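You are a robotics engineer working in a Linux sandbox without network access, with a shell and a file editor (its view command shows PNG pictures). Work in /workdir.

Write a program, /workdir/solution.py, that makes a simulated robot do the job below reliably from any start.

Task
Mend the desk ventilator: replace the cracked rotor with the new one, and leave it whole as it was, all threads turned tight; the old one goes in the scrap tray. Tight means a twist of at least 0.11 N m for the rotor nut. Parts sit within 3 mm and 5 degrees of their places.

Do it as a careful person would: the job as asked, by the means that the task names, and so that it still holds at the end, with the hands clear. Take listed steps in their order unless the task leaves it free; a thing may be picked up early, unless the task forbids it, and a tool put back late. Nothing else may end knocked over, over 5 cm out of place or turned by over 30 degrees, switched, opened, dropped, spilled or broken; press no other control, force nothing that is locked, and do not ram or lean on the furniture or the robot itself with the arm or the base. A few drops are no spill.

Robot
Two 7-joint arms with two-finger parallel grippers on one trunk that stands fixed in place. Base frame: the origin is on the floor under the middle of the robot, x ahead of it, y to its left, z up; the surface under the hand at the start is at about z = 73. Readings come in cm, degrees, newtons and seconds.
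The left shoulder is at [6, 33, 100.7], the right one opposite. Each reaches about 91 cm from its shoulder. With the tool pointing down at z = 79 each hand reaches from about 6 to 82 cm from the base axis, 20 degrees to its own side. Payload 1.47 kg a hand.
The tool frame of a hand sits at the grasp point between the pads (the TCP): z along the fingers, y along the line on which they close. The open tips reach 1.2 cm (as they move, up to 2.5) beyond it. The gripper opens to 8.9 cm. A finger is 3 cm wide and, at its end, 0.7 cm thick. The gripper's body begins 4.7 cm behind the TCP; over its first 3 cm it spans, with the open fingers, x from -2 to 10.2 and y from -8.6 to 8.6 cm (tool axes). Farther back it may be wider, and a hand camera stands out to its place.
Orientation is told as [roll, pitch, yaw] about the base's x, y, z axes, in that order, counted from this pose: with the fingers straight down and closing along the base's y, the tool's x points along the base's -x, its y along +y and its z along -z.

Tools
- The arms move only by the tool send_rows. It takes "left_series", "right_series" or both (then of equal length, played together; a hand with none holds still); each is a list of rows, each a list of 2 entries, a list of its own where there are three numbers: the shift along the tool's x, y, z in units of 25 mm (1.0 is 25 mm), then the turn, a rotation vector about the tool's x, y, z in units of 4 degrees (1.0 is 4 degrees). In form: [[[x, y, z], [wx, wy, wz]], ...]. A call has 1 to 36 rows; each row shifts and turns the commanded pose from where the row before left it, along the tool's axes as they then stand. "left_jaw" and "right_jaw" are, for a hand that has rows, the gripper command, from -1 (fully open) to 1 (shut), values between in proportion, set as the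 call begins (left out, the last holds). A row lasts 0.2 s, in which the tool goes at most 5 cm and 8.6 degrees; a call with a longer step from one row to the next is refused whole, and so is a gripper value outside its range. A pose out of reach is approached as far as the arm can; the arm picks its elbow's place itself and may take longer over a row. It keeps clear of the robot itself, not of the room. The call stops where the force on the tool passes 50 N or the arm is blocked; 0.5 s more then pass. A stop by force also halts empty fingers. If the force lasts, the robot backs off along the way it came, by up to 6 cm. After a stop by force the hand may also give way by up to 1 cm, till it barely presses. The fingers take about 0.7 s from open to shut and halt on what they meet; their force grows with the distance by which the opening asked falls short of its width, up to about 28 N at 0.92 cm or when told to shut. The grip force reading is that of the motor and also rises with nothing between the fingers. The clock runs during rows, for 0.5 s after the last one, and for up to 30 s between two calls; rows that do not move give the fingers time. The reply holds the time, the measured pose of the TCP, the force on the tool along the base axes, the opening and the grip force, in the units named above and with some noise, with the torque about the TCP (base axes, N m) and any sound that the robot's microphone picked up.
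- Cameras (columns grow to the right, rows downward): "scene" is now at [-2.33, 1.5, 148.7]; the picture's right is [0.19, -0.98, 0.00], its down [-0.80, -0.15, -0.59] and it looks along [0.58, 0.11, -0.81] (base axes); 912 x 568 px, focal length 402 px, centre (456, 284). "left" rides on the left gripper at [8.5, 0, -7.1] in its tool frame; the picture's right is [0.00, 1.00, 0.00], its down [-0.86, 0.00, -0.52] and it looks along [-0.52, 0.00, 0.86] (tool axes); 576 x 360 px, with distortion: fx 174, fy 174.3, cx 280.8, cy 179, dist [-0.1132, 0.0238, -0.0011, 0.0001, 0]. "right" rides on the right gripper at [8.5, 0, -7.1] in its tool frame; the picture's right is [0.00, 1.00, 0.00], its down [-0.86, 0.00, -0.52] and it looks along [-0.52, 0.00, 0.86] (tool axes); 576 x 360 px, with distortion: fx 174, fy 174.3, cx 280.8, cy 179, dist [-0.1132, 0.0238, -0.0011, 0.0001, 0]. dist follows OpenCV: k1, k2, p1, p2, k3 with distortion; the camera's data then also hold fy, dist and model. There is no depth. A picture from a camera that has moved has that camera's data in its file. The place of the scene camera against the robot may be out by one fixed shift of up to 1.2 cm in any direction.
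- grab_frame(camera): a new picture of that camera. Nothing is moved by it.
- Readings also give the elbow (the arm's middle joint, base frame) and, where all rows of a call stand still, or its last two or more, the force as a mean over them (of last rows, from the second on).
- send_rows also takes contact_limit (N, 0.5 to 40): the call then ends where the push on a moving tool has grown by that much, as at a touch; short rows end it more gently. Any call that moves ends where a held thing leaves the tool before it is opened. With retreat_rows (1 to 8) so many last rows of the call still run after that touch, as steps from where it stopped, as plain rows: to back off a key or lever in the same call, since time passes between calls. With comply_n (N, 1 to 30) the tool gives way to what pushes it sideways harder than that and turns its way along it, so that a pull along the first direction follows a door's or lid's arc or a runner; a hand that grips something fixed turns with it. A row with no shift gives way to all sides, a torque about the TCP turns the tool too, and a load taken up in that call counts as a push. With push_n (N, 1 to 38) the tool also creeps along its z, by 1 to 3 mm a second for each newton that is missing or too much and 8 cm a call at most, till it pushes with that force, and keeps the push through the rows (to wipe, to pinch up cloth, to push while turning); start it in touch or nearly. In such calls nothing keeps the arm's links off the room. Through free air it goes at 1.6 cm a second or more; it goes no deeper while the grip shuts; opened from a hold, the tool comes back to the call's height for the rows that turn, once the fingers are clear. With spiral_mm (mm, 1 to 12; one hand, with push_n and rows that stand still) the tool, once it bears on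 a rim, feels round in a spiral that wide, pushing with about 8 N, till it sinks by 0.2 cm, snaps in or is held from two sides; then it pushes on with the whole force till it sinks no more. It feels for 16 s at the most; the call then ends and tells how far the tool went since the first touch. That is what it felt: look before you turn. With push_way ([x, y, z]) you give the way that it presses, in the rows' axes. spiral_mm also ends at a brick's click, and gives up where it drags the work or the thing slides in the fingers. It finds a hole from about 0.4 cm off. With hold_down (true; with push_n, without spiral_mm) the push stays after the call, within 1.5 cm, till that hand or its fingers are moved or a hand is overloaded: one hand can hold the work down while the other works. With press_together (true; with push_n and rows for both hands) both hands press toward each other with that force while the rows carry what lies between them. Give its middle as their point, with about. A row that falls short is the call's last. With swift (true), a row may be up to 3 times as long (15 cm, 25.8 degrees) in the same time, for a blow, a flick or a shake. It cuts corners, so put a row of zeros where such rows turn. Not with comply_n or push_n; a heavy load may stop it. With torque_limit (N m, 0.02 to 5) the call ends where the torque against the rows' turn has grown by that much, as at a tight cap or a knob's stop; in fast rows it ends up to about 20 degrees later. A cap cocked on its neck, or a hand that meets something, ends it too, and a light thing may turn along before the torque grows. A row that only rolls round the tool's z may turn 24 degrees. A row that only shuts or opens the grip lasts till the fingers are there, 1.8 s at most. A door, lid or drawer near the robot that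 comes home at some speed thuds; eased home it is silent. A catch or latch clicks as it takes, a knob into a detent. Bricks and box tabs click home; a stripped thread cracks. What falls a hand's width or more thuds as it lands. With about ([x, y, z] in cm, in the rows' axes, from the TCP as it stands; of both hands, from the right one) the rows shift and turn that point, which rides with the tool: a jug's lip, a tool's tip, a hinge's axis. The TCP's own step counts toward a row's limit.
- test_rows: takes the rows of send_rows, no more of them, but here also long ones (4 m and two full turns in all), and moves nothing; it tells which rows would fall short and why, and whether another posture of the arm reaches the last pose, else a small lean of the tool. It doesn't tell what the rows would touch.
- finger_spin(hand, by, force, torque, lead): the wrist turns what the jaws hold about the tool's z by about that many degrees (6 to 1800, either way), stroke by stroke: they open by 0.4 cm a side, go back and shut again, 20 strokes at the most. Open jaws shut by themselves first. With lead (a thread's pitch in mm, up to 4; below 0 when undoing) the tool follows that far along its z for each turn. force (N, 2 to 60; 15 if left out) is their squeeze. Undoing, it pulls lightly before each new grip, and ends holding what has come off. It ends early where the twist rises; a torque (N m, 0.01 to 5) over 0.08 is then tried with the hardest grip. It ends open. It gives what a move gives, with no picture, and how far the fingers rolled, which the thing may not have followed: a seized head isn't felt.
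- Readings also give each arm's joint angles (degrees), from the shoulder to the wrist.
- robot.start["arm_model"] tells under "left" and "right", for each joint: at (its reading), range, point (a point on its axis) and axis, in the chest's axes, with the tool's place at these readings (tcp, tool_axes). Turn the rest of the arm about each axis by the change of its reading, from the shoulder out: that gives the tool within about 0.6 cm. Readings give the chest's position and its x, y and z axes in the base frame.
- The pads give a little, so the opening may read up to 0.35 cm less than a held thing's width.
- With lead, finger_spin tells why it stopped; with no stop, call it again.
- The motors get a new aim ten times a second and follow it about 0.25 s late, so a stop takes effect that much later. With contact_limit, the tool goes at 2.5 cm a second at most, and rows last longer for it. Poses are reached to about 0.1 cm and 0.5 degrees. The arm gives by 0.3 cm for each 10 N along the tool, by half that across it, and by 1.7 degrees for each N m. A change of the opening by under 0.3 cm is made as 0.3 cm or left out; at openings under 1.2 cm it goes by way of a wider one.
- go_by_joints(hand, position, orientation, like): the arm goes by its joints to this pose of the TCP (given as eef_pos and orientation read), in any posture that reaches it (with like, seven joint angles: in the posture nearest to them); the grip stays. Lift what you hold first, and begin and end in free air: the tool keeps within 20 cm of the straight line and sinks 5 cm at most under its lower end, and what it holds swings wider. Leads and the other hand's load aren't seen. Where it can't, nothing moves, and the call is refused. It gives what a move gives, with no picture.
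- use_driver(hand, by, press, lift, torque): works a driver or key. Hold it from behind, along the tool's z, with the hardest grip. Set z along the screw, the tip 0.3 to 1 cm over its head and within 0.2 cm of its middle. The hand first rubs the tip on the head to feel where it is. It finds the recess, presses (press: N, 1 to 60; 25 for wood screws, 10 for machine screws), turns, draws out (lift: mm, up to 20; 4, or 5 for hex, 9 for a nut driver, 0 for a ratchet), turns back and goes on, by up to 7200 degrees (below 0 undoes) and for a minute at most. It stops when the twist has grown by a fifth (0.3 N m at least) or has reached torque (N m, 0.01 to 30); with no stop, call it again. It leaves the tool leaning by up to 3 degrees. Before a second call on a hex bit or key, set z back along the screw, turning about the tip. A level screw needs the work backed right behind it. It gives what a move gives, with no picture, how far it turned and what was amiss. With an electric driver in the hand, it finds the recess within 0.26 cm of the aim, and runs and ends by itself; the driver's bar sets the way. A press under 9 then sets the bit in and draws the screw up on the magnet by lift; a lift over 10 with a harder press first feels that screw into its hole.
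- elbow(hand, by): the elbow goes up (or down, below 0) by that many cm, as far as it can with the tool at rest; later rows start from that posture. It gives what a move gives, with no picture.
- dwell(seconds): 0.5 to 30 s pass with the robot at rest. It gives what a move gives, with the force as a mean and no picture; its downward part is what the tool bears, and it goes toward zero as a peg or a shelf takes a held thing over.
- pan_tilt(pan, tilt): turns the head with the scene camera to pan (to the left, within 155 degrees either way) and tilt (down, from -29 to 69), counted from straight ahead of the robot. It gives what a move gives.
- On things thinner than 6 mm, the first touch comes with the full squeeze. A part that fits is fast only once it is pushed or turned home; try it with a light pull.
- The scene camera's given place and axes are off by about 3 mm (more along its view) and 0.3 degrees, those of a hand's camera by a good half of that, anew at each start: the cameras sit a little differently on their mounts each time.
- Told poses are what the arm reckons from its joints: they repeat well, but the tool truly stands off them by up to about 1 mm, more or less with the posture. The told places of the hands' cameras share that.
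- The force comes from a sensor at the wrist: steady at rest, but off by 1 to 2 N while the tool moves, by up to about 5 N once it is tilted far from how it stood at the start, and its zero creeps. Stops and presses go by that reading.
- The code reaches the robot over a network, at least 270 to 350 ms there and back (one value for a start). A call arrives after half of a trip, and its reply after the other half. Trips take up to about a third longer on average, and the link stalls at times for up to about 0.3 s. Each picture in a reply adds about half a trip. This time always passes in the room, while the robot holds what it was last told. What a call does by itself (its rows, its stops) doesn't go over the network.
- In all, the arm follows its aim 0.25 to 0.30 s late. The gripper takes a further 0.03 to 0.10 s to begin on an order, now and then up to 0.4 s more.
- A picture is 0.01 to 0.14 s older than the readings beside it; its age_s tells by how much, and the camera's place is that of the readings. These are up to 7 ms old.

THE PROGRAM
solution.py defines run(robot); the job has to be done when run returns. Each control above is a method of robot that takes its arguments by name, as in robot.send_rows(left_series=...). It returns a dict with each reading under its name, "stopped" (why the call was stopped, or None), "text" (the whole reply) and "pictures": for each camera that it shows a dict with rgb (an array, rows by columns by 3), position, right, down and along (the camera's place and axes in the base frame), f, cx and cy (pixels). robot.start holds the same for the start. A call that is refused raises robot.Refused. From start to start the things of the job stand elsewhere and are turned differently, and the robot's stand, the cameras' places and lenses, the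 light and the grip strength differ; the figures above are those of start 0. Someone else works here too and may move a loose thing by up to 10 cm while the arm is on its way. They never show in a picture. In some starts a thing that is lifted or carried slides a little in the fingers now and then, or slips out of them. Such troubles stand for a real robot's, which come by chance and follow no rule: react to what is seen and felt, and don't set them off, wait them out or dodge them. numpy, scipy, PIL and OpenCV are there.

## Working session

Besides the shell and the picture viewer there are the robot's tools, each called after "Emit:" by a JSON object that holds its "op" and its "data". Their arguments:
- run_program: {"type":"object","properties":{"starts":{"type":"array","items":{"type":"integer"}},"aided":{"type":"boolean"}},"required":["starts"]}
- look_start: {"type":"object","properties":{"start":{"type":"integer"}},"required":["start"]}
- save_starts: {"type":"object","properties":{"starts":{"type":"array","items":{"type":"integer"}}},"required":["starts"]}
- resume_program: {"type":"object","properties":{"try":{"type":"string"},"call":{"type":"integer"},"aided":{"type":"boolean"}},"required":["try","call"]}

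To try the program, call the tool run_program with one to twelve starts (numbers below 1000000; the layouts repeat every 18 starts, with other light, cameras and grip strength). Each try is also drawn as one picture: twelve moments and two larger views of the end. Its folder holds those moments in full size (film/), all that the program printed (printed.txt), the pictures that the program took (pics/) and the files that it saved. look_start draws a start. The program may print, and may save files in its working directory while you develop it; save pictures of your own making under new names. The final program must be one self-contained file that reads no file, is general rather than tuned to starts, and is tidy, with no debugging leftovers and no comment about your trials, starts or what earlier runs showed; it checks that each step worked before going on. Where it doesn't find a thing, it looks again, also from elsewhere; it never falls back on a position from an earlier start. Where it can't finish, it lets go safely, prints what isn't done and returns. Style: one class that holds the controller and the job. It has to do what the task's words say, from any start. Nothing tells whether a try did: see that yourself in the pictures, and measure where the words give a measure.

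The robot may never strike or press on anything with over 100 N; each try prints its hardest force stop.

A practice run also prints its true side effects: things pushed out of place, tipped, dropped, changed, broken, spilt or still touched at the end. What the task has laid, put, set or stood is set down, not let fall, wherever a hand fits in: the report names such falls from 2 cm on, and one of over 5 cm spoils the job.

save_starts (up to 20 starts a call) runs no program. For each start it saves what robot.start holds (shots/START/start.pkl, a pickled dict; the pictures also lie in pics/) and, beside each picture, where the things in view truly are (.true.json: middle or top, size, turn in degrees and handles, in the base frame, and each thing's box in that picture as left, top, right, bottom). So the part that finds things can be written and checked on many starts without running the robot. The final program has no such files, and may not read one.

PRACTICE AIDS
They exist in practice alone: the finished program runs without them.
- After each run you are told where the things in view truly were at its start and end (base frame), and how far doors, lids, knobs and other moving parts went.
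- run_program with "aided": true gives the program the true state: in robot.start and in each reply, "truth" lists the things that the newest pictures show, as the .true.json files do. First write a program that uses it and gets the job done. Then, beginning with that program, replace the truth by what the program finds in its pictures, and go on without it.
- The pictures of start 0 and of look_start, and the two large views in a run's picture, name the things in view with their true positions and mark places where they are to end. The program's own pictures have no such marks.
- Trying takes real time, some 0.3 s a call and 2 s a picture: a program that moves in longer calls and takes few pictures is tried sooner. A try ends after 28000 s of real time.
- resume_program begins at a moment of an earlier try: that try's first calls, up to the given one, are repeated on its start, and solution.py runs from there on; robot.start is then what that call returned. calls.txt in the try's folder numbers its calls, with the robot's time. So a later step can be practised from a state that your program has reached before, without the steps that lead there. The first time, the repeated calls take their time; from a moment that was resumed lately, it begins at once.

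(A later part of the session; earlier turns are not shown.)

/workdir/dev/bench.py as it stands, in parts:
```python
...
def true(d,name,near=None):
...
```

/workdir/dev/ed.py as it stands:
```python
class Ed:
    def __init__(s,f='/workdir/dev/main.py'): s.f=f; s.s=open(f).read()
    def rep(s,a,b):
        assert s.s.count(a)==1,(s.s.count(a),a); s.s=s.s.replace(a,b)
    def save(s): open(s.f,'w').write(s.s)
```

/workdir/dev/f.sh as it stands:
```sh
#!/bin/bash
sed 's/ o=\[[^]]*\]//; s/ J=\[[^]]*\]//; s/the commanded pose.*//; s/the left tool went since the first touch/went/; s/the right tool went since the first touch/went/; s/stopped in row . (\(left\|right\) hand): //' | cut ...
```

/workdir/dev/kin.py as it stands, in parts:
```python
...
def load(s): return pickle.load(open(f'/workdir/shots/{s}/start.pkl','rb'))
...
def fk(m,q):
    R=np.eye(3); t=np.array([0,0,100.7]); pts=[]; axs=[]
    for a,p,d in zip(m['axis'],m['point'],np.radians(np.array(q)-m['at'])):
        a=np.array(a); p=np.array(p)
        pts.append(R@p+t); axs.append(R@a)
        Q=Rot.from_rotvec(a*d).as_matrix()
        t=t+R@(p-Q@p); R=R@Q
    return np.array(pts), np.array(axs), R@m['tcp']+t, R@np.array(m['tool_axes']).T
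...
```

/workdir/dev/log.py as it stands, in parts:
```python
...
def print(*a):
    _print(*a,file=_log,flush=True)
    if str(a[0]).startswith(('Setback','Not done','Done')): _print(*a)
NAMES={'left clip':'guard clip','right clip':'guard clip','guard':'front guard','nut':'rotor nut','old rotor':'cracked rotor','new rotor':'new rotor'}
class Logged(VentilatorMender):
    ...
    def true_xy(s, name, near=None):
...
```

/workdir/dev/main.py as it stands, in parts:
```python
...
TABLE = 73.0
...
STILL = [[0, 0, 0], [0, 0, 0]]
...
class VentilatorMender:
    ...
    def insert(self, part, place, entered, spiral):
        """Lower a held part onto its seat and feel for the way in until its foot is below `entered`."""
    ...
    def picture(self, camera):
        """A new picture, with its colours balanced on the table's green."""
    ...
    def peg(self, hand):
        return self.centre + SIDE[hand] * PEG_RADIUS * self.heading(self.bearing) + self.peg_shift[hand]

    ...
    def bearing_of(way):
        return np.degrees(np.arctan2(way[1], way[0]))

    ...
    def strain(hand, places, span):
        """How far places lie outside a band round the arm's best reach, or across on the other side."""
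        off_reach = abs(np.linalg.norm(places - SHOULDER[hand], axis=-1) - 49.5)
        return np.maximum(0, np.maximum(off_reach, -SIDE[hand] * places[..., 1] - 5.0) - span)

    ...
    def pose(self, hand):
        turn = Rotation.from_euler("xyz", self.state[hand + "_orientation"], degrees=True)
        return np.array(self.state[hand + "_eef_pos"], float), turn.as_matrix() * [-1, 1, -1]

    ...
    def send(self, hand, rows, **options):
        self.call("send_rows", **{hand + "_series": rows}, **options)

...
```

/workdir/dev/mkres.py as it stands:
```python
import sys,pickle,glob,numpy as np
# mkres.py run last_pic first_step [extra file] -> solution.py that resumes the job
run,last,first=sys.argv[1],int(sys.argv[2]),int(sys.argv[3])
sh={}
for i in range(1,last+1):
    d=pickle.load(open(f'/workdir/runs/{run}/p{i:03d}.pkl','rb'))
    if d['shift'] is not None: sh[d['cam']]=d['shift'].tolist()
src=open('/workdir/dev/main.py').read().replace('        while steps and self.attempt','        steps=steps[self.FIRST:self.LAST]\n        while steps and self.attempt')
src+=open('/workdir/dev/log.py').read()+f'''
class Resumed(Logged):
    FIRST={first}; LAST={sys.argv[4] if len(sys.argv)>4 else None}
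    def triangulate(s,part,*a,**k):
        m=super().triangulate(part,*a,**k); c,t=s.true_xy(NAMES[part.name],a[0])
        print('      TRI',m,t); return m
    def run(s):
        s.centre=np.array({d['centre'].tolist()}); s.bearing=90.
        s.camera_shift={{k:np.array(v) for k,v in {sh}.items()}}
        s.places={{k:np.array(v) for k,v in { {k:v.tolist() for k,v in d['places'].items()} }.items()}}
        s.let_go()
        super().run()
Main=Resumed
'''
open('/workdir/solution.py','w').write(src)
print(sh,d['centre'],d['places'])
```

```bash
cd /workdir && python3 - <<'EOF'
import pickle,glob,re,sys,collections
sys.path.insert(0,'dev')
from kin import *
m=load(0)['arm_model']['left']
rows=collections.Counter(); top=[]
for f in sorted(glob.glob('runs/03[234]*/log.txt')):
    prev=None
    for l in open(f):
        g=re.search(r'^#(\d+) \S+ (\S+) l (\{.*\})? ?p=\[([^\]]*)\].* J=\[([^\]]*)\]',l)
        if g:
            p=eval(g.group(4)); j=eval(g.group(5))
            if g.group(2).endswith('rest') and prev:
                rows[(5*round(prev[0]/5),5*round(prev[2]/5),'->',5*round(j[0]/5),5*round(j[2]/5))]+=1
            P,A,t,R=fk(m,j)
            top.append((round(P[3][1],1),f[5:16],g.group(1),g.group(2)[-30:],P[3].round(1).tolist(),P[4].round(1).tolist(),j))
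            prev=j
for k,v in sorted(rows.items(),key=lambda kv:kv[0][4]): print(k,v)
for t in sorted(top)[::-1][:14]: print(t)
for q in ([18,-16,-2,122,-1,74,106],[47,-18,-26,122,-8,75,60],[43,-18,-23,122,-8,75,83],m['at']):
    P,A,t,R=fk(m,q); print(q,P[3].round(1),A[3].round(2),P[4].round(1))
EOF
```

```text
(70, -5, '->', 45, -25) 1
(65, 0, '->', 45, -25) 1
(30, 5, '->', 20, -5) 1
(40, 10, '->', 25, -5) 1
(30, -5, '->', 25, -5) 1
(20, -5, '->', 20, -5) 1
(25, 0, '->', 20, -5) 3
(40, 20, '->', 20, -5) 2
(30, 0, '->', 20, -5) 2
(30, 5, '->', 15, 0) 11
(25, 10, '->', 15, 0) 38
(25, 5, '->', 15, 0) 16
(25, 15, '->', 15, 0) 2
(45, 15, '->', 15, 0) 2
(30, 15, '->', 15, 0) 1
(10, 0, '->', 15, 0) 8
(20, 5, '->', 15, 0) 9
(20, 10, '->', 15, 0) 7
(10, -5, '->', 15, 0) 3
(30, 10, '->', 15, 0) 18
(30, 5, '->', 20, 0) 7
(25, 5, '->', 20, 0) 2
(35, 10, '->', 20, 0) 1
(35, 10, '->', 15, 0) 1
(35, 15, '->', 15, 0) 3
(40, 20, '->', 20, 0) 2
(5, -5, '->', 15, 0) 3
(10, -10, '->', 15, 0) 1
(15, 5, '->', 15, 0) 1
(20, 0, '->', 15, 0) 1
(30, 20, '->', 15, 0) 1
(25, 10, '->', 15, 5) 18
(25, 15, '->', 15, 5) 2
(20, 20, '->', 10, 5) 1
(25, 10, '->', 10, 5) 14
(20, 5, '->', 10, 5) 1
(20, 10, '->', 10, 5) 11
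(25, 5, '->', 15, 5) 3
(10, 0, '->', 15, 5) 2
(20, 5, '->', 15, 5) 5
(25, 15, '->', 10, 5) 3
(20, 10, '->', 15, 5) 2
(15, 5, '->', 10, 5) 1
(15, 10, '->', 10, 5) 1
(0, -5, '->', 10, 5) 1
(15, 5, '->', 15, 5) 2
(20, 15, '->', 5, 10) 2
(np.float64(37.9), '034_start18', '23', '>lay_flat>park>free_place>rest', [4.6, 37.9, 130.0], [37.0, 24.5, 128.2], (47, -18, -26, 122, -8, 75, 60))
(np.float64(37.5), '034_start18', '41', 'put_aside>park>free_place>rest', [4.1, 37.5, 130.1], [36.8, 24.8, 128.5], (43, -18, -23, 122, -8, 75, 83))
(np.float64(36.1), '033_start19', '198', 'k_up>find_loose>examine>travel', [-4.2, 36.1, 128.5], [26.8, 22.1, 119.8], (20, -31, 6, 148, 4, 63, 69))
(np.float64(35.6), '033_start25', '197', 'e>examine>sight>measure>travel', [-0.8, 35.6, 129.6], [26.6, 15.7, 120.2], (28, -24, 10, 142, 5, 61, 109))
(np.float64(35.6), '032_start15', '203', 'e>examine>sight>measure>travel', [-0.3, 35.6, 129.7], [25.6, 14.0, 119.7], (31, -23, 11, 142, 5, 61, 114))
(np.float64(35.5), '032_start14', '523', 'e>examine>sight>measure>travel', [0.9, 35.5, 129.9], [27.2, 14.4, 120.0], (33, -21, 7, 140, 3, 60, 113))
(np.float64(35.2), '032_start15', '211', 'it_nut>pick_up>take>rise>shift', [0.1, 35.2, 129.8], [26.3, 14.1, 119.8], (30, -22, 11, 141, 5, 61, 114))
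(np.float64(35.1), '033_start25', '206', 'it_nut>pick_up>take>rise>shift', [0.1, 35.1, 129.8], [27.8, 16.2, 119.3], (27, -22, 9, 142, 4, 61, 108))
(np.float64(35.0), '033_start22', '216', 'e>examine>sight>measure>travel', [0.8, 35.0, 129.9], [30.3, 19.2, 119.5], (25, -21, 4, 141, 2, 60, 118))
(np.float64(35.0), '032_start15', '132', 'crew_nut>put_aside>park>travel', [-1.2, 35.0, 129.5], [25.7, 13.7, 121.7], (26, -24, 15, 139, 7, 64, 112))
(np.float64(34.9), '033_start25', '132', 'crew_nut>put_aside>park>travel', [-1.1, 34.9, 129.6], [27.4, 15.8, 121.8], (24, -24, 12, 139, 5, 64, 137))
(np.float64(34.9), '033_start19', '133', 'crew_nut>put_aside>park>travel', [-0.9, 34.9, 129.6], [32.4, 26.5, 122.1], (15, -24, -1, 139, 0, 64, 60))
(np.float64(34.8), '033_start26', '317', 'fit_clip>rest', [2.9, 34.8, 130.3], [36.4, 24.3, 128.8], (22, -17, -5, 122, -1, 74, 107))
(np.float64(34.8), '033_start26', '199', 'e>examine>sight>measure>travel', [1.1, 34.8, 130.0], [27.3, 14.0, 119.4], (30, -20, 10, 140, 5, 60, 113))
[18, -16, -2, 122, -1, 74, 106] [  3.2  34.1 130.3] [ 0.28  0.96 -0.01] [ 36.8  24.4 128.3]
[47, -18, -26, 122, -8, 75, 60] [  4.6  37.9 130. ] [ 0.37  0.92 -0.14] [ 37.   24.5 128.2]
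[43, -18, -23, 122, -8, 75, 83] [  4.1  37.5 130.1] [ 0.36  0.93 -0.12] [ 36.8  24.8 128.5]
[29.47, -26.8, -0.19, 121.72, -0.08, 85.03, -150.62] [ -1.4  37.2 129.2] [ 0.49  0.87 -0.  ] [ 28.9  20.2 134. ]
```

```bash
cd /workdir && ls runs/034_start18/film | head -20; python3 - <<'EOF'
import json,glob
d=json.load(open(glob.glob('/workdir/shots/0/pics/*scene*.true.json')[0]))
for t in (d if isinstance(d,list) else d.get('things',d)): print(t.get('name'),t.get('centre') or t.get('top'),t.get('size'))
EOF
```

```text
00_0s.png
01_23s.png
02_51s.png
03_80s.png
04_103s.png
05_133s.png
06_168s.png
07_211s.png
08_265s.png
09_319s.png
10_447s.png
11_600s.png
new rotor [38.2, 9.9, 74.4] [13.9, 14.5, 2.8]
front guard [59.0, -2.0, 87.9] [19.2, 19.2, 4.9]
rotor nut [59.0, -2.0, 86.0] [3.0, 3.0, 2.0]
guard clip [59.0, 8.8, 87.2] [3.3, 3.3, 2.1]
guard clip [59.0, -12.8, 87.2] [3.3, 3.3, 2.1]
cracked rotor [59.0, -2.6, 83.6] [13.9, 14.5, 2.8]
scrap [71.0, 25.2, 73.4] [17.4, 17.4]
herring can [53.7, -26.3, 77.8] [5.3, 5.3, 8.8]
desk ventilator [59.0, -2.0, 80.1] [24.0, 20.2, 14.3]
```

```bash
cd /workdir && cat > /tmp/e.py <<'EOF'
import sys; sys.path.insert(0,'/workdir/dev')
from ed import Ed
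e=Ed()
e.rep("[(12, -4), (12, 4)]","[(10, -8), (10, -1)]")
e.rep("stations, yaw, lean=30)","stations, yaw, lean=15)")
e.rep("self.strain(hand, place, 19.0)","self.strain(hand, place, 17.0)")
e.rep('''        """Go to the resting place; by the joints if the posture is unknown or the elbow has wandered."""''',
'''        """Go to the resting place; by the joints if the posture is unknown or the elbow would swing out."""''')
e.rep('''            if self.yaw[hand] is not None and abs(self.state[hand + "_joint angles"][2]) < 50:
''','''            shoulder_turn, _, arm_twist = self.state[hand + "_joint angles"][:3]
            if self.yaw[hand] is not None and max(shoulder_turn, abs(arm_twist)) < 50:
''')
e.save()
EOF
python3 /tmp/e.py; python3 - <<'EOF'
import glob,re,collections
# right arm joint 1 before rests
c=collections.Counter()
for f in sorted(glob.glob('/workdir/runs/03[23]*/log.txt')):
    prev=None
    for l in open(f):
        g=re.search(r'^#(\d+) \S+ (\S+) r (\{.*\})? ?p=\[([^\]]*)\].* J=\[([^\]]*)\]',l)
        if g:
            j=eval(g.group(5))
            if g.group(2).endswith('rest') and prev: c[(10*round(prev[0]/10),10*round(prev[2]/10),10*round(j[0]/10),10*round(j[2]/10))]+=1
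            prev=j
print(sorted(c.items()))
EOF
python3 dev/mkres.py 033_start24 17 3 4
```

```text
[((-10, 10, -20, 0), 2), ((-10, 10, -10, 0), 2), ((0, 10, -10, 0), 17), ((0, 20, -20, 0), 3), ((0, 20, -10, 0), 12), ((10, 0, 0, -10), 1), ((10, 10, -10, -10), 1), ((10, 10, -10, 0), 5), ((10, 20, -10, 0), 48), ((10, 40, -20, 0), 1), ((10, 40, -10, 0), 1), ((20, 10, -10, -10), 1), ((20, 10, -10, 0), 3), ((20, 10, 0, -10), 1), ((20, 20, -10, -10), 1), ((20, 20, -10, 0), 3)]
{'left': [-0.08641040188635732, -0.10543999134705799, 0.0], 'right': [-0.10333643585627501, 0.0466665054632843, 0.0]} [63.83841763  2.99730554] {'left clip': array([42.95,  8.93]), 'right clip': array([ 45.03, -24.  ]), 'guard': array([53.5 , -2.16])}
```

Emit:
{"op": "resume_program", "data": {"try": "033_start24", "call": 110, "aided": true}}

```text
start 24: the program ran to its end; ended at 358 s after 49 calls; force stops 0; side effects: none; picture: runs/035_start24/film.png
truly, at the start (base frame, cm): new rotor middle [42.9, 29.5, 74.4], turned 46.0 degrees; front guard middle [64.0, 3.0, 87.9], turned -90.0 degrees; rotor nut middle [64.0, 3.0, 86.0], turned -90.0 degrees; guard clip middle [64.0, 13.8, 87.2], turned -90.0 degrees; guard clip middle [64.0, -7.8, 87.2], turned -90.0 degrees; cracked rotor middle [64.0, 2.4, 83.6], turned -90.0 degrees; scrap top [75.8, 31.8, 73.4], turned -89.0 degrees; herring can middle [58.7, -21.3, 77.8], turned -56.0 degrees; tomato paste can middle [58.7, -29.6, 77.8], turned -73.0 degrees; tomato paste can middle [67.0, -21.3, 77.8], turned -100.0 degrees; desk ventilator middle [64.0, 3.0, 80.1], turned -90.0 degrees
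truly, at the end (base frame, cm): new rotor middle [42.9, 29.5, 74.4], turned 46.0 degrees; front guard middle [40.1, -9.1, 75.4], turned -55.0 degrees; rotor nut middle [63.9, 3.0, 86.0], turned -91.0 degrees; guard clip middle [43.1, 9.0, 74.0], turned -75.0 degrees; guard clip middle [45.0, -24.0, 74.0], turned -90.0 degrees; cracked rotor middle [63.9, 2.4, 83.6], turned -91.0 degrees; scrap top [75.8, 31.8, 73.4], turned -89.0 degrees; tomato paste can middle [58.7, -29.6, 77.8], turned -73.0 degrees; herring can middle [58.7, -21.3, 77.8], turned -56.0 degrees; divider middle [69.0, -43.3, 78.2], turned -90.0 degrees; divider middle [69.0, -40.5, 78.2], turned -90.0 degrees; tomato paste can middle [67.0, -29.6, 77.8], turned -88.0 degrees; divider middle [69.0, -37.7, 78.2], turned -90.0 degrees; desk ventilator middle [63.9, 3.0, 80.1], turned -91.0 degrees; divider block middle [69.0, -40.5, 74.2], turned 0.0 degrees; tomato paste can middle [67.0, -21.3, 77.8], turned -100.0 degrees
Done.
```

```bash
cd /workdir && sed -n 9,50p runs/035_start24/log.txt | sed 's/take_guard_off>put_aside>//; s/the commanded pose.*//' | cut -c1-240; python3 dev/mkres.py 033_start18 17 3 4
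```

```text
#7 PIC 2 left take_guard_off>sight>measure
#8 270.4 pick_up>find_loose>look_around>scene l  p=[63.82,3.02,98.12] o=[-0.1,0.0,-90.0] F=[0.0,-0.2,-0.3] Tz=-0.01 gap=5.99 J=[25,39,4,59,-2,82,118] 
#9 PIC 3 scene pick_up>find_loose>look_around>scene
#10 273.9 pick_up>find_loose>lay_flat>triangulate>triangulate>travel l  p=[43.05,-7.51,96.96] o=[0.1,15.2,-132.9] F=[0.3,0.2,-0.1] Tz=-0.02 gap=5.99 J=[43,17,13,95,-20,72,109] 
#11 275.3 pick_up>find_loose>lay_flat>triangulate>triangulate>jaw l  p=[43.01,-7.56,96.96] o=[0.0,15.1,-132.9] F=[0.0,-0.1,0.1] Tz=-0.02 gap=8.79 J=[43,17,13,95,-20,72,109] 
#12 PIC 4 left pick_up>find_loose>lay_flat>triangulate>triangulate
#13 277.6 pick_up>find_loose>lay_flat>triangulate>triangulate>travel l  p=[48.08,-12.41,96.96] o=[0.0,14.7,-133.3] F=[-0.1,-0.3,-0.2] Tz=0.0 gap=8.79 J=[45,32,12,73,-21,79,106] 
#14 PIC 5 left pick_up>find_loose>lay_flat>triangulate>triangulate
      TRI [50.56662199 -4.4077335  83.24858906] {'name': 'front guard', 'centre': [51.8, -3.7, 82.3], 'size': [19.2, 19.2, 4.9], 'yaw': -85.0, 'tilt': 56, 'foot_top_z': [69.7, 94.8]}
#15 280.7 pick_up>find_loose>lay_flat>travel l  p=[49.23,-5.14,97.05] o=[0.3,52.4,-150.5] F=[0.1,-0.2,-0.3] Tz=0.01 gap=8.79 J=[55,19,5,104,-59,70,117] 
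#16 282.1 pick_up>find_loose>lay_flat>grip>jaw l  p=[49.24,-5.15,97.04] o=[0.3,52.4,-150.5] F=[0.0,-0.2,-0.2] Tz=0.0 gap=6.13 J=[55,19,5,103,-59,70,117] 
#17 287.2 pick_up>find_loose>lay_flat>grip>settle>approach l  p=[49.35,-5.15,86.82] o=[0.3,52.4,-150.5] F=[0.1,-0.4,0.0] Tz=0.02 gap=6.13 J=[55,28,4,106,-64,64,128] 
#18 288.4 pick_up>find_loose>lay_flat>grip>settle l  p=[49.25,-5.1,86.85] o=[0.3,52.4,-150.5] F=[-0.1,0.0,-0.3] Tz=-0.01 gap=6.13 J=[55,28,4,106,-64,64,128] 
#19 290.3 pick_up>find_loose>lay_flat>grip l  p=[49.28,-5.12,84.44] o=[0.3,52.4,-150.5] F=[0.2,-0.2,0.0] Tz=0.01 gap=6.13 J=[53,31,6,106,-66,64,130] 
#20 292.3 pick_up>find_loose>lay_flat>grip>jaw l  p=[49.29,-5.11,84.42] o=[0.0,52.0,-150.7] F=[0.3,-0.1,0.1] Tz=0.02 gap=4.12 J=[53,31,6,106,-66,63,130] 
#21 294.3 pick_up>find_loose>lay_flat>take>rise>shift l  p=[49.25,-5.12,95.04] o=[-0.1,51.9,-150.7] F=[0.0,0.0,-0.7] Tz=-0.01 gap=4.12 J=[52,21,7,104,-60,70,119] inhand [0.12,0.02,3.62] tilt 56 
#22 296.6 pick_up>find_loose>lay_flat>park>free_place>rest>swing l  p=[44.01,22.06,103.96] o=[0.0,0.0,-90.0] F=[-0.3,-0.2,-0.6] Tz=-0.01 gap=4.12 J=[16,-16,0,122,0,75,106] inhand [0.04,0.09,3.56] tilt 3 
#23 PIC 6 scene pick_up>find_loose>lay_flat>park>free_place>scene
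      CHANGED front guard [51.8, -3.7, 82.3] -85.0 -> [44.1, 22.1, 100.4] -40.0 3
#24 300.7 pick_up>find_loose>lay_flat>park>travel l  p=[40.0,-9.08,97.04] o=[0.3,-0.2,-104.8] F=[-0.1,-0.2,-0.8] Tz=-0.01 gap=4.12 J=[33,14,20,100,-5,67,130] inhand [0.02,0.08,3.54] tilt 3 
#25 302.5 pick_up>find_loose>lay_flat>park>set_down l  p=[39.99,-8.91,87.23] o=[0.0,0.0,-104.7] F=[-0.2,-0.1,-1.0] Tz=-0.01 gap=4.12 J=[34,20,19,109,-8,53,132] inhand [0.04,0.1,3.63] tilt 3 
#26 305.8 pick_up>find_loose>lay_flat>park>set_down l  p=[39.94,-9.02,81.23] o=[0.0,0.0,-104.7] F=[-0.2,-0.3,-0.6] Tz=0.0 gap=4.12 J=[35,26,17,111,-10,45,134] inhand [0.03,0.05,3.63] tilt 3 
#27 309.3 pick_up>find_loose>lay_flat>park>set_down>touch l  p=[39.98,-9.12,79.05] o=[0.2,-0.1,-104.8] F=[0.0,-0.5,0.1] Tz=-0.01 gap=4.12 J=[36,28,16,111,-11,42,134] inhand [-0.04,0.12,3.55] tilt 0 ['TOUCH']
#28 310.5 pick_up>find_loose>lay_flat>park>set_down>release>jaw l  p=[40.0,-9.02,79.06] o=[0.2,-0.1,-104.8] F=[-0.2,-0.1,-0.2] Tz=-0.01 gap=5.68 J=[36,28,16,112,-11,42,134] 
#29 312.0 pick_up>find_loose>lay_flat>park>set_down>release>shift l  p=[39.91,-9.01,82.09] o=[0.2,-0.1,-104.8] F=[-0.1,-0.4,-0.3] Tz=-0.01 gap=5.71 J=[35,25,17,111,-10,45,133] 
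#30 314.1 pick_up>find_loose>examine>sight>measure>travel l  p=[40.01,-9.18,94.96] o=[-0.2,0.1,-105.3] F=[-0.2,-0.1,-0.4] Tz=-0.02 gap=5.68 J=[35,15,18,101,-5,64,129] 
#31 315.6 pick_up>find_loose>examine>sight>measure>jaw l  p=[40.02,-9.18,94.94] o=[-0.3,0.1,-105.3] F=[-0.2,-0.2,-0.3] Tz=-0.01 gap=5.99 J=[35,15,18,101,-5,64,129] 
#32 320.3 pick_up>find_loose>examine>sight>measure>approach l  p=[40.04,-9.15,85.61] o=[0.2,-0.1,-104.7] F=[-0.3,-0.1,-0.1] Tz=-0.01 gap=5.99 J=[36,22,17,109,-8,50,132] 
#33 PIC 7 left pick_up>find_loose>examine>sight>measure
      CHANGED front guard [44.1, 22.1, 100.4] -40.0 -> [40.1, -9.2, 75.4] -55.0 0
#34 323.4 pick_up>grip>settle>approach l  p=[39.9,-9.26,81.79] o=[0.1,-0.1,-105.1] F=[-0.2,-0.3,-0.3] Tz=0.0 gap=5.99 J=[36,25,16,111,-10,45,133] 
#35 325.5 pick_up>grip l  p=[39.98,-9.2,79.27] o=[0.1,-0.1,-105.1] F=[-0.1,-0.3,-0.2] Tz=0.0 gap=5.99 J=[37,28,15,111,-10,42,133] 
#36 327.6 pick_up>grip>jaw l  p=[40.0,-9.18,79.24] o=[0.1,-0.1,-105.1] F=[-0.3,-0.4,-0.2] Tz=0.01 gap=4.12 J=[37,28,15,111,-10,42,133] 
#37 330.0 pick_up>take>rise>shift l  p=[39.96,-9.2,95.03] o=[0.0,-0.1,-105.1] F=[-0.2,0.1,-1.0] Tz=-0.02 gap=4.12 J=[36,15,17,102,-5,64,129] inhand [0.02,0.04,3.83] tilt 0 
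#38 333.7 park>free_place>rest l  p=[44.0,22.0,104.03] o=[0.0,0.2,-105.1] F=[0.3,-0.3,-0.9] Tz=-0.01 gap=4.12 J=[17,-16,-1,122,0,75,91] inhand [0.01,0.1,3.73] tilt 0 
#39 PIC 8 scene park>free_place>scene
      CHANGED front guard [40.1, -9.2, 75.4] -55.0 -> [44.1, 22.1, 100.2] -55.0 0
#40 337.9 park>travel l  p=[40.04,-8.95,97.03] o=[0.1,-0.1,-105.0] F=[-0.2,-0.1,-0.8] Tz=-0.01 gap=4.12 J=[33,14,20,100,-5,67,129] inhand [0.07,0.04,3.73] tilt 0 
#41 339.6 park>set_down l  p=[39.95,-9.02,87.25] o=[0.2,-0.2,-105.0] F=[-0.1,-0.2,-0.4] Tz=-0.01 gap=4.12 J=[34,20,18,109,-8,52,131] inhand [0.07,0.13,3.75] tilt 0 
#42 343.1 park>set_down l  p=[40.01,-8.98,81.23] o=[0.1,-0.1,-105.0] F=[0.0,-0.1,-0.9] Tz=0.0 gap=4.12 J=[36,26,17,111,-10,44,133] inhand [0.01,0.09,3.83] tilt 0 
#43 346.5 park>set_down>touch l  p=[40.04,-9.08,79.23] o=[0.1,-0.1,-105.0] F=[-0.1,-0.3,-0.5] Tz=0.0 gap=4.12 J=[36,28,16,111,-11,42,134] inhand [0.0,0.06,3.73] tilt 0 ['TOUCH']
#44 347.8 park>set_down>release>jaw l  p=[40.05,-8.98,79.23] o=[0.1,-0.1,-105.0] F=[-0.1,0.0,-0.2] Tz=0.0 gap=5.71 J=[36,28,16,112,-11,42,134] 
{'left': [-0.19897621955792782, 0.12549839853374387, 0.0], 'right': [0.07406374311621672, 0.12759329928998994, 0.0]} [58.94584749 -1.89332354] {'left clip': array([38.06, -4.51]), 'right clip': array([ 40.55, -26.9 ]), 'guard': array([45.6 , -8.98])}
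```

Emit:
{"op": "resume_program", "data": {"try": "033_start18", "call": 110, "aided": true}}

```text
start 18: the program ran to its end; ended at 386 s after 60 calls; force stops 0; side effects: none; picture: runs/036_start18/film.png
truly, at the start (base frame, cm): new rotor middle [38.2, 9.9, 74.4], turned 17.0 degrees; front guard middle [59.0, -2.0, 87.9], turned -90.0 degrees; rotor nut middle [59.0, -2.0, 86.0], turned -90.0 degrees; guard clip middle [59.0, 8.8, 87.2], turned -90.0 degrees; guard clip middle [59.0, -12.8, 87.2], turned -90.0 degrees; cracked rotor middle [59.0, -2.6, 83.6], turned -90.0 degrees; scrap top [71.0, 25.2, 73.4], turned -70.0 degrees; herring can middle [53.7, -26.3, 77.8], turned -56.0 degrees; tomato paste can middle [53.7, -34.6, 77.8], turned -73.0 degrees; desk ventilator middle [59.0, -2.0, 80.1], turned -90.0 degrees; tomato paste can middle [62.0, -26.3, 77.8], turned -100.0 degrees; tomato paste can middle [62.0, -34.6, 77.8], turned -88.0 degrees; card tray middle [62.0, -30.5, 74.7], turned -90.0 degrees; herring can middle [70.3, -26.3, 77.8], turned -140.0 degrees; scrap tray middle [71.0, 25.2, 74.4], turned -70.0 degrees; herring can middle [70.3, -34.6, 77.8], turned -139.0 degrees
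truly, at the end (base frame, cm): new rotor middle [38.2, 9.9, 74.4], turned 17.0 degrees; front guard middle [30.5, -16.9, 75.4], turned -62.0 degrees; rotor nut middle [58.9, -1.9, 86.0], turned -89.0 degrees; guard clip middle [38.0, -4.6, 74.0], turned -120.0 degrees; guard clip middle [40.6, -26.7, 74.0], turned -87.0 degrees; cracked rotor middle [58.9, -2.6, 83.6], turned -89.0 degrees; scrap top [71.0, 25.2, 73.4], turned -70.0 degrees; tomato paste can middle [53.7, -34.6, 77.8], turned -73.0 degrees; herring can middle [53.7, -26.3, 77.8], turned -56.0 degrees; tomato paste can middle [62.0, -34.6, 77.8], turned -88.0 degrees; divider middle [64.0, -42.7, 78.2], turned -90.0 degrees; divider middle [64.0, -45.5, 78.2], turned -90.0 degrees; divider middle [64.0, -48.3, 78.2], turned -90.0 degrees; tomato paste can middle [62.0, -26.3, 77.8], turned -100.0 degrees; divider block middle [64.0, -45.5, 74.2], turned 0.0 degrees; card tray middle [62.0, -30.5, 74.7], turned -90.0 degrees
Setback in 'take the guard off': the guard is not in the fingers
Done.
```

```bash
cd /workdir && sed -n 9,50p runs/036_start18/log.txt | sed 's/take_guard_off>put_aside>//; s/the commanded pose.*//' | cut -c1-240; grep -c leant runs/03[56]*/log.txt
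```

```text
#7 PIC 2 left take_guard_off>sight>measure
#8 272.7 pick_up>find_loose>look_around>scene l  p=[58.89,-1.87,98.07] o=[0.1,0.1,-90.2] F=[-0.1,-0.1,0.2] Tz=0.01 gap=5.99 J=[30,34,6,68,-4,78,125] 
#9 PIC 3 scene pick_up>find_loose>look_around>scene
#10 276.4 pick_up>find_loose>lay_flat>triangulate>triangulate>travel l  p=[39.89,-14.23,97.04] o=[0.1,15.0,-126.4] F=[-0.3,0.1,0.1] Tz=0.0 gap=5.99 J=[50,27,13,80,-20,80,120] 
#11 277.9 pick_up>find_loose>lay_flat>triangulate>triangulate>jaw l  p=[39.92,-14.21,97.05] o=[0.1,15.0,-126.4] F=[-0.2,0.1,0.1] Tz=0.0 gap=8.81 J=[50,27,13,80,-20,80,120] 
#12 PIC 4 left pick_up>find_loose>lay_flat>triangulate>triangulate
#13 280.2 pick_up>find_loose>lay_flat>triangulate>triangulate>travel l  p=[45.46,-18.37,97.02] o=[0.0,15.0,-126.4] F=[-0.3,0.0,-0.1] Tz=-0.01 gap=8.81 J=[52,45,11,52,-21,90,115] 
#14 PIC 5 left pick_up>find_loose>lay_flat>triangulate>triangulate
      TRI [48.28186731 -9.65285149 83.74482997] {'name': 'front guard', 'centre': [49.5, -8.9, 82.7], 'size': [19.2, 19.2, 4.9], 'yaw': -79.0, 'tilt': 64, 'foot_top_z': [69.4, 96.0]}
#15 284.2 pick_up>find_loose>lay_flat>travel l  p=[47.02,-10.64,96.95] o=[0.1,59.9,-144.3] F=[-1.1,0.1,0.5] Tz=-0.1 gap=8.81 J=[64,33,3,86,-59,86,121] 
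#16 285.5 pick_up>find_loose>lay_flat>grip>jaw l  p=[47.02,-10.64,96.94] o=[0.1,59.9,-144.3] F=[-1.1,0.2,0.5] Tz=-0.1 gap=6.1 J=[64,33,3,86,-59,86,121] 
#17 290.6 pick_up>find_loose>lay_flat>grip>settle>approach l  p=[47.01,-10.66,87.2] o=[0.2,60.0,-143.7] F=[-1.3,0.1,0.7] Tz=-0.12 gap=6.1 J=[64,41,2,88,-60,81,130] 
#18 291.7 pick_up>find_loose>lay_flat>grip>settle l  p=[46.87,-10.69,87.23] o=[0.2,59.9,-143.7] F=[-1.2,0.2,0.5] Tz=-0.11 gap=6.1 J=[64,41,2,88,-60,81,130] 
#19 292.8 pick_up>find_loose>lay_flat>grip>settle l  p=[47.02,-10.57,87.24] o=[0.2,59.9,-143.7] F=[-1.1,0.1,0.5] Tz=-0.1 gap=6.1 J=[64,41,2,88,-60,81,130] 
#20 295.0 pick_up>find_loose>lay_flat>grip l  p=[46.91,-10.64,84.73] o=[0.2,60.0,-143.7] F=[-1.0,0.1,0.6] Tz=-0.09 gap=6.1 J=[64,44,2,88,-61,80,132] 
#21 296.8 pick_up>find_loose>lay_flat>grip>jaw l  p=[46.9,-10.64,84.75] o=[0.2,59.9,-143.7] F=[-1.1,0.1,0.6] Tz=-0.08 gap=4.07 J=[64,44,2,88,-61,80,132] 
#22 299.1 pick_up>find_loose>lay_flat>take>rise>shift l  p=[46.83,-10.65,95.0] o=[0.2,59.9,-143.7] F=[-1.2,0.0,0.0] Tz=-0.08 gap=4.07 J=[65,34,2,86,-59,85,123] inhand [-0.23,0.02,3.79] tilt 65 
#23 301.5 pick_up>find_loose>lay_flat>park>free_place>rest>swing l  p=[44.0,22.05,103.91] o=[-0.2,0.1,-90.2] F=[0.1,-0.2,-0.7] Tz=0.0 gap=4.07 J=[16,-16,0,122,0,75,106] inhand [-0.56,0.02,3.81] tilt 7 
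#24 PIC 6 scene pick_up>find_loose>lay_flat>park>free_place>scene
      CHANGED front guard [49.5, -8.9, 82.7] -79.0 -> [44.0, 21.5, 100.1] -47.0 7
#25 306.4 pick_up>find_loose>lay_flat>park>travel l  p=[30.64,-17.13,96.97] o=[0.4,0.0,-119.6] F=[0.3,-0.3,-0.3] Tz=-0.01 gap=4.0 J=[41,18,27,95,-9,68,130] inhand [-0.58,-0.09,4.47] tilt 7 
#26 308.1 pick_up>find_loose>lay_flat>park>set_down l  p=[30.52,-17.01,87.25] o=[0.4,0.1,-119.7] F=[-0.1,-0.1,-0.7] Tz=0.01 gap=4.0 J=[42,24,25,104,-13,54,133] inhand [-0.59,-0.07,4.45] tilt 7 
#27 311.9 pick_up>find_loose>lay_flat>park>set_down l  p=[30.55,-16.92,81.26] o=[0.4,0.1,-119.6] F=[-0.1,-0.1,-0.5] Tz=0.0 gap=4.0 J=[44,29,23,107,-16,47,135] inhand [-0.55,-0.01,4.46] tilt 7 
#28 313.8 pick_up>find_loose>lay_flat>park>set_down>touch l  p=[30.52,-16.89,80.29] o=[0.1,0.1,-119.7] F=[-0.1,0.1,-0.2] Tz=0.02 gap=0.0 J=[44,30,22,107,-16,46,135] inhand [0.12,0.24,4.89] tilt 0 ['stopped in row 6 (left hand): the held thi
Setback in 'take the guard off': the guard is not in the fingers
#29 315.2 let_go>withdraw>release>jaw l  p=[30.56,-16.9,80.4] o=[0.2,0.1,-119.6] F=[0.3,-0.2,1.8] Tz=0.01 gap=1.59 J=[44,30,22,107,-16,46,135] 
#30 316.7 let_go>withdraw>release>shift l  p=[30.52,-16.87,83.28] o=[0.1,0.1,-119.6] F=[-0.1,0.0,-0.1] Tz=0.01 gap=1.59 J=[43,27,23,106,-14,49,134] 
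#31 318.8 let_go>rest>rise>shift l  p=[30.49,-16.93,95.04] o=[0.2,0.1,-119.6] F=[0.1,0.2,-0.1] Tz=0.02 gap=1.59 J=[42,19,25,98,-9,65,130] 
#32 323.2 let_go>rest l  p=[44.0,22.07,104.01] o=[0.1,-0.1,-120.0] F=[-0.1,0.1,0.0] Tz=0.0 gap=1.59 J=[16,-16,0,122,0,74,76] 
#33 326.6 take_guard_off>survey>measure>travel l  p=[58.91,-2.01,96.84] o=[-0.2,0.2,-90.3] F=[-0.1,0.1,0.3] Tz=0.0 gap=1.59 J=[29,35,7,69,-4,77,125] 
#34 328.0 take_guard_off>survey>measure>jaw l  p=[58.88,-1.98,96.83] o=[-0.2,0.2,-90.0] F=[0.1,0.1,0.1] Tz=0.0 gap=5.96 J=[29,34,7,69,-4,77,126] 
#35 330.0 take_guard_off>survey>measure>approach l  p=[58.97,-1.88,94.32] o=[-0.3,0.2,-90.0] F=[0.2,-0.3,-0.1] Tz=0.0 gap=5.96 J=[29,35,7,73,-4,73,126] 
#36 PIC 7 left take_guard_off>survey>measure
      CHANGED front guard [44.0, 21.5, 100.1] -47.0 -> [30.2, -16.5, 75.4] -64.0 0
#37 333.1 take_guard_off>sight>measure>approach l  p=[58.92,-1.88,98.21] o=[0.3,-0.3,-90.0] F=[0.2,0.1,-0.2] Tz=0.01 gap=5.96 J=[29,34,7,68,-4,78,125] 
#38 PIC 8 left take_guard_off>sight>measure
#39 PIC 9 scene pick_up>find_loose>look_around>scene
#40 338.2 pick_up>find_loose>examine>sight>measure>travel l  p=[29.5,-16.52,97.02] o=[0.2,0.2,-119.8] F=[0.1,0.1,-0.1] Tz=0.01 gap=5.96 J=[47,16,20,98,-6,68,129] 
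#41 343.9 pick_up>find_loose>examine>sight>measure>approach l  p=[29.48,-16.53,85.68] o=[-0.1,0.1,-120.1] F=[0.1,0.2,0.0] Tz=0.01 gap=5.96 J=[48,23,18,107,-9,52,131] 
#42 PIC 10 left pick_up>find_loose>examine>sight>measure
#43 346.0 pick_up>find_loose>examine>sight>measure>approach l  p=[30.17,-16.49,85.71] o=[-0.1,0.0,-120.0] F=[0.0,-0.1,0.0] Tz=0.0 gap=5.96 J=[48,23,18,106,-9,52,130] 
#44 PIC 11 left pick_up>find_loose>examine>sight>measure
runs/035_start24/log.txt:0
runs/036_start18/log.txt:0
```

```bash
cd /workdir && for f in runs/*/log.txt; do n=$(grep -c "held thing left" $f); if [ $n -gt 0 ]; then echo "== $f $n"; grep -E -A40 "held thing left" $f | grep -E "held thing left|CLIP|LIE|CHANGED" | sed 's/ o=.*//' | cut -c1-170 | head -14; fi; done 2>/dev/null | head -150
```

```text
== runs/026_start11/log.txt 2
#104 232.6 take_guard_off>shift l  p=[59.03,-1.95,93.34]
Setback in 'take the guard off': stopped in row 5 (left hand): the held thing left the tool; the commanded pose is now the measured one
      CHANGED front guard [58.9, -2.0, 87.9] -90.0 -> [58.9, -1.9, 91.1] -90.0 0
      CHANGED front guard [58.9, -1.9, 91.1] -90.0 -> [35.0, -14.1, 75.4] -135.0 0
== runs/026_start3/log.txt 2
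#88 209.7 take_clip_off>put_aside>park>set_down r  p=[41.01,-29.02,84.18]
#89 210.6 let_go>release>jaw l  p=[44.13,22.01,104.05]
      CLIP [30.6, -27.4, 74.3] 110
== runs/032_start14/log.txt 2
#60 152.1 take_clip_off>put_aside>park>set_down l  p=[40.04,3.94,79.13]
      CLIP [44.7, 5.6, 74.3] 110
      LIE left clip [44.58  5.71] [ 0.33 -0.89 -0.31] true ([44.7, 5.6, 74.3], 110, -55.0)
#213 500.6 take_clip_off>put_aside>park>travel l  p=[40.0,3.97,96.96]
      CLIP [44.4, -2.9, 74.0] 180
      LIE left clip [44.28 -2.88] [ 0.  0. -1.] true ([44.4, -2.9, 74.0], 180, 14.0)
== runs/032_start3/log.txt 1
#248 900.0 fit_guard>pick_up>take>rise>shift l  p=[35.0,-14.11,88.65]
      CHANGED front guard [35.0, -14.1, 75.4] -127.0 -> [34.7, -15.3, 75.4] -128.0 0
      CHANGED front guard [34.7, -15.3, 75.4] -128.0 -> [58.9, -1.8, 87.9] -98.0 0
== runs/033_start18/log.txt 1
#110 256.9 take_guard_off>put_aside>park>travel l  p=[45.6,-8.98,95.01]
== runs/033_start24/log.txt 1
#110 256.1 take_guard_off>put_aside>park>travel l  p=[53.5,-2.16,95.07]
== runs/033_start34/log.txt 2
#323 1027.3 fit_clip>pick_up>take>rise>shift r  p=[40.54,-27.12,94.99]
      LIE right clip [ 44.35 -29.07] [ 0.  0. -1.] true None
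#373 1149.2 fit_clip>pick_up>move_tumbled>tip>set_down r  p=[38.86,-21.36,84.3]
      LIE right clip [ 41.69 -26.04] [ 0.  0. -1.] true None
== runs/036_start18/log.txt 1
#28 313.8 take_guard_off>put_aside>pick_up>find_loose>lay_flat>park>set_down>touch l  p=[30.52,-16.89,80.29]
      CHANGED front guard [44.0, 21.5, 100.1] -47.0 -> [30.2, -16.5, 75.4] -64.0 0
      CHANGED front guard [30.2, -16.5, 75.4] -64.0 -> [44.2, 22.0, 100.0] -64.0 0
```

```bash
cd /workdir && cp dev/main.py dev/main_v3.py && cat > dev/fumble.py <<'EOF'

class Fumble(Logged):
    """Practice only: opens the jaws somewhere along chosen carries."""
    STEPS={'take the left clip off':('left clip',1),'take the right clip off':('right clip',1),'take the guard off':('guard',1),'unscrew the nut':('nut',1),
           'put the old rotor in the scrap tray':('old rotor',1),'fit the new rotor':('new rotor',-1),'screw the nut on tight':('nut',-1),'fit the guard':('guard',-1),
           'fit the left clip':('left clip',-1),'fit the right clip':('right clip',-1)}
    armed=None
    def run(s):
        s.rng=np.random.default_rng(int(abs(sum(s.state['left_joint angles'])*10))+SEED)
        names=list(s.STEPS); s.chosen={names[i] for i in s.rng.choice(10,COUNT,replace=False,p=np.array(WEIGHTS)/sum(WEIGHTS))}
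        super().run()
    def attempt(s,name,step):
        s.armed=None
        if name in s.chosen: s.armed=(*s.STEPS[name], s.rng.uniform(2,7) if s.rng.random()<0.45 else s.rng.uniform(7,22))
        ok=super().attempt(name,step)
        if name in s.chosen: print('Setback-test',name,'OK' if ok else 'FAILED','(no drop)' if s.armed else '')
        s.armed=None
        return ok
    def move(s,hand,point,axes=None,step=2.5,**o):
        part=s.held[hand]
        if part and s.armed and part.name==s.armed[0]:
            seat=np.append(s.peg(hand) if 'clip' in part.name else s.centre, part.seat+part.grip)
            start=s.pose(hand)[0]
            for f in np.linspace(0,1,60):
                p=start+f*(np.array(point)-start)
                if (np.linalg.norm(p-seat)-s.armed[2])*s.armed[1]>=0:
                    s.armed=None
                    super().move(hand,p,axes if f>0.5 else None,step,**o)
                    s.held[hand]=None
                    s.send(hand,[STILL],**{hand+'_jaw':1-(part.width+2.5)/4.44})
                    s.send(hand,[STILL]*6)
                    r=s.pose(hand)[0]-np.append(s.centre,TABLE)
                    s.picture(hand)
                    c,t=s.true_xy(NAMES[part.name],np.array(s.pose(hand)[0]))
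                    print('Setback-drop',part.name,'call',s.ncall,'from r=%.1f b=%.0f z=%.1f'%(np.hypot(*r[:2]),s.bearing_of(r)%360,r[2]),
                          '-> r=%.1f b=%.0f z=%.1f tilt %s'%(np.linalg.norm(c[:2]-s.centre),s.bearing_of(c[:2]-s.centre)%360,c[2]-TABLE,t.get('tilt')))
                    s.places[part.name]=s.pose(hand)[0][:2]
                    raise RuntimeError(f'the {part.name} is not in the fingers')
        super().move(hand,point,axes,step,**o)
Main=Fumble
EOF
(cat dev/main.py dev/log.py dev/fumble.py; echo "SEED=1; COUNT=4; WEIGHTS=[1,1,0.7,1.3,1.3,1.5,1.5,1,1.5,1.5]") > solution.py; python3 -c "import ast;ast.parse(open('/workdir/solution.py').read())"
```

```text
(no output)
```

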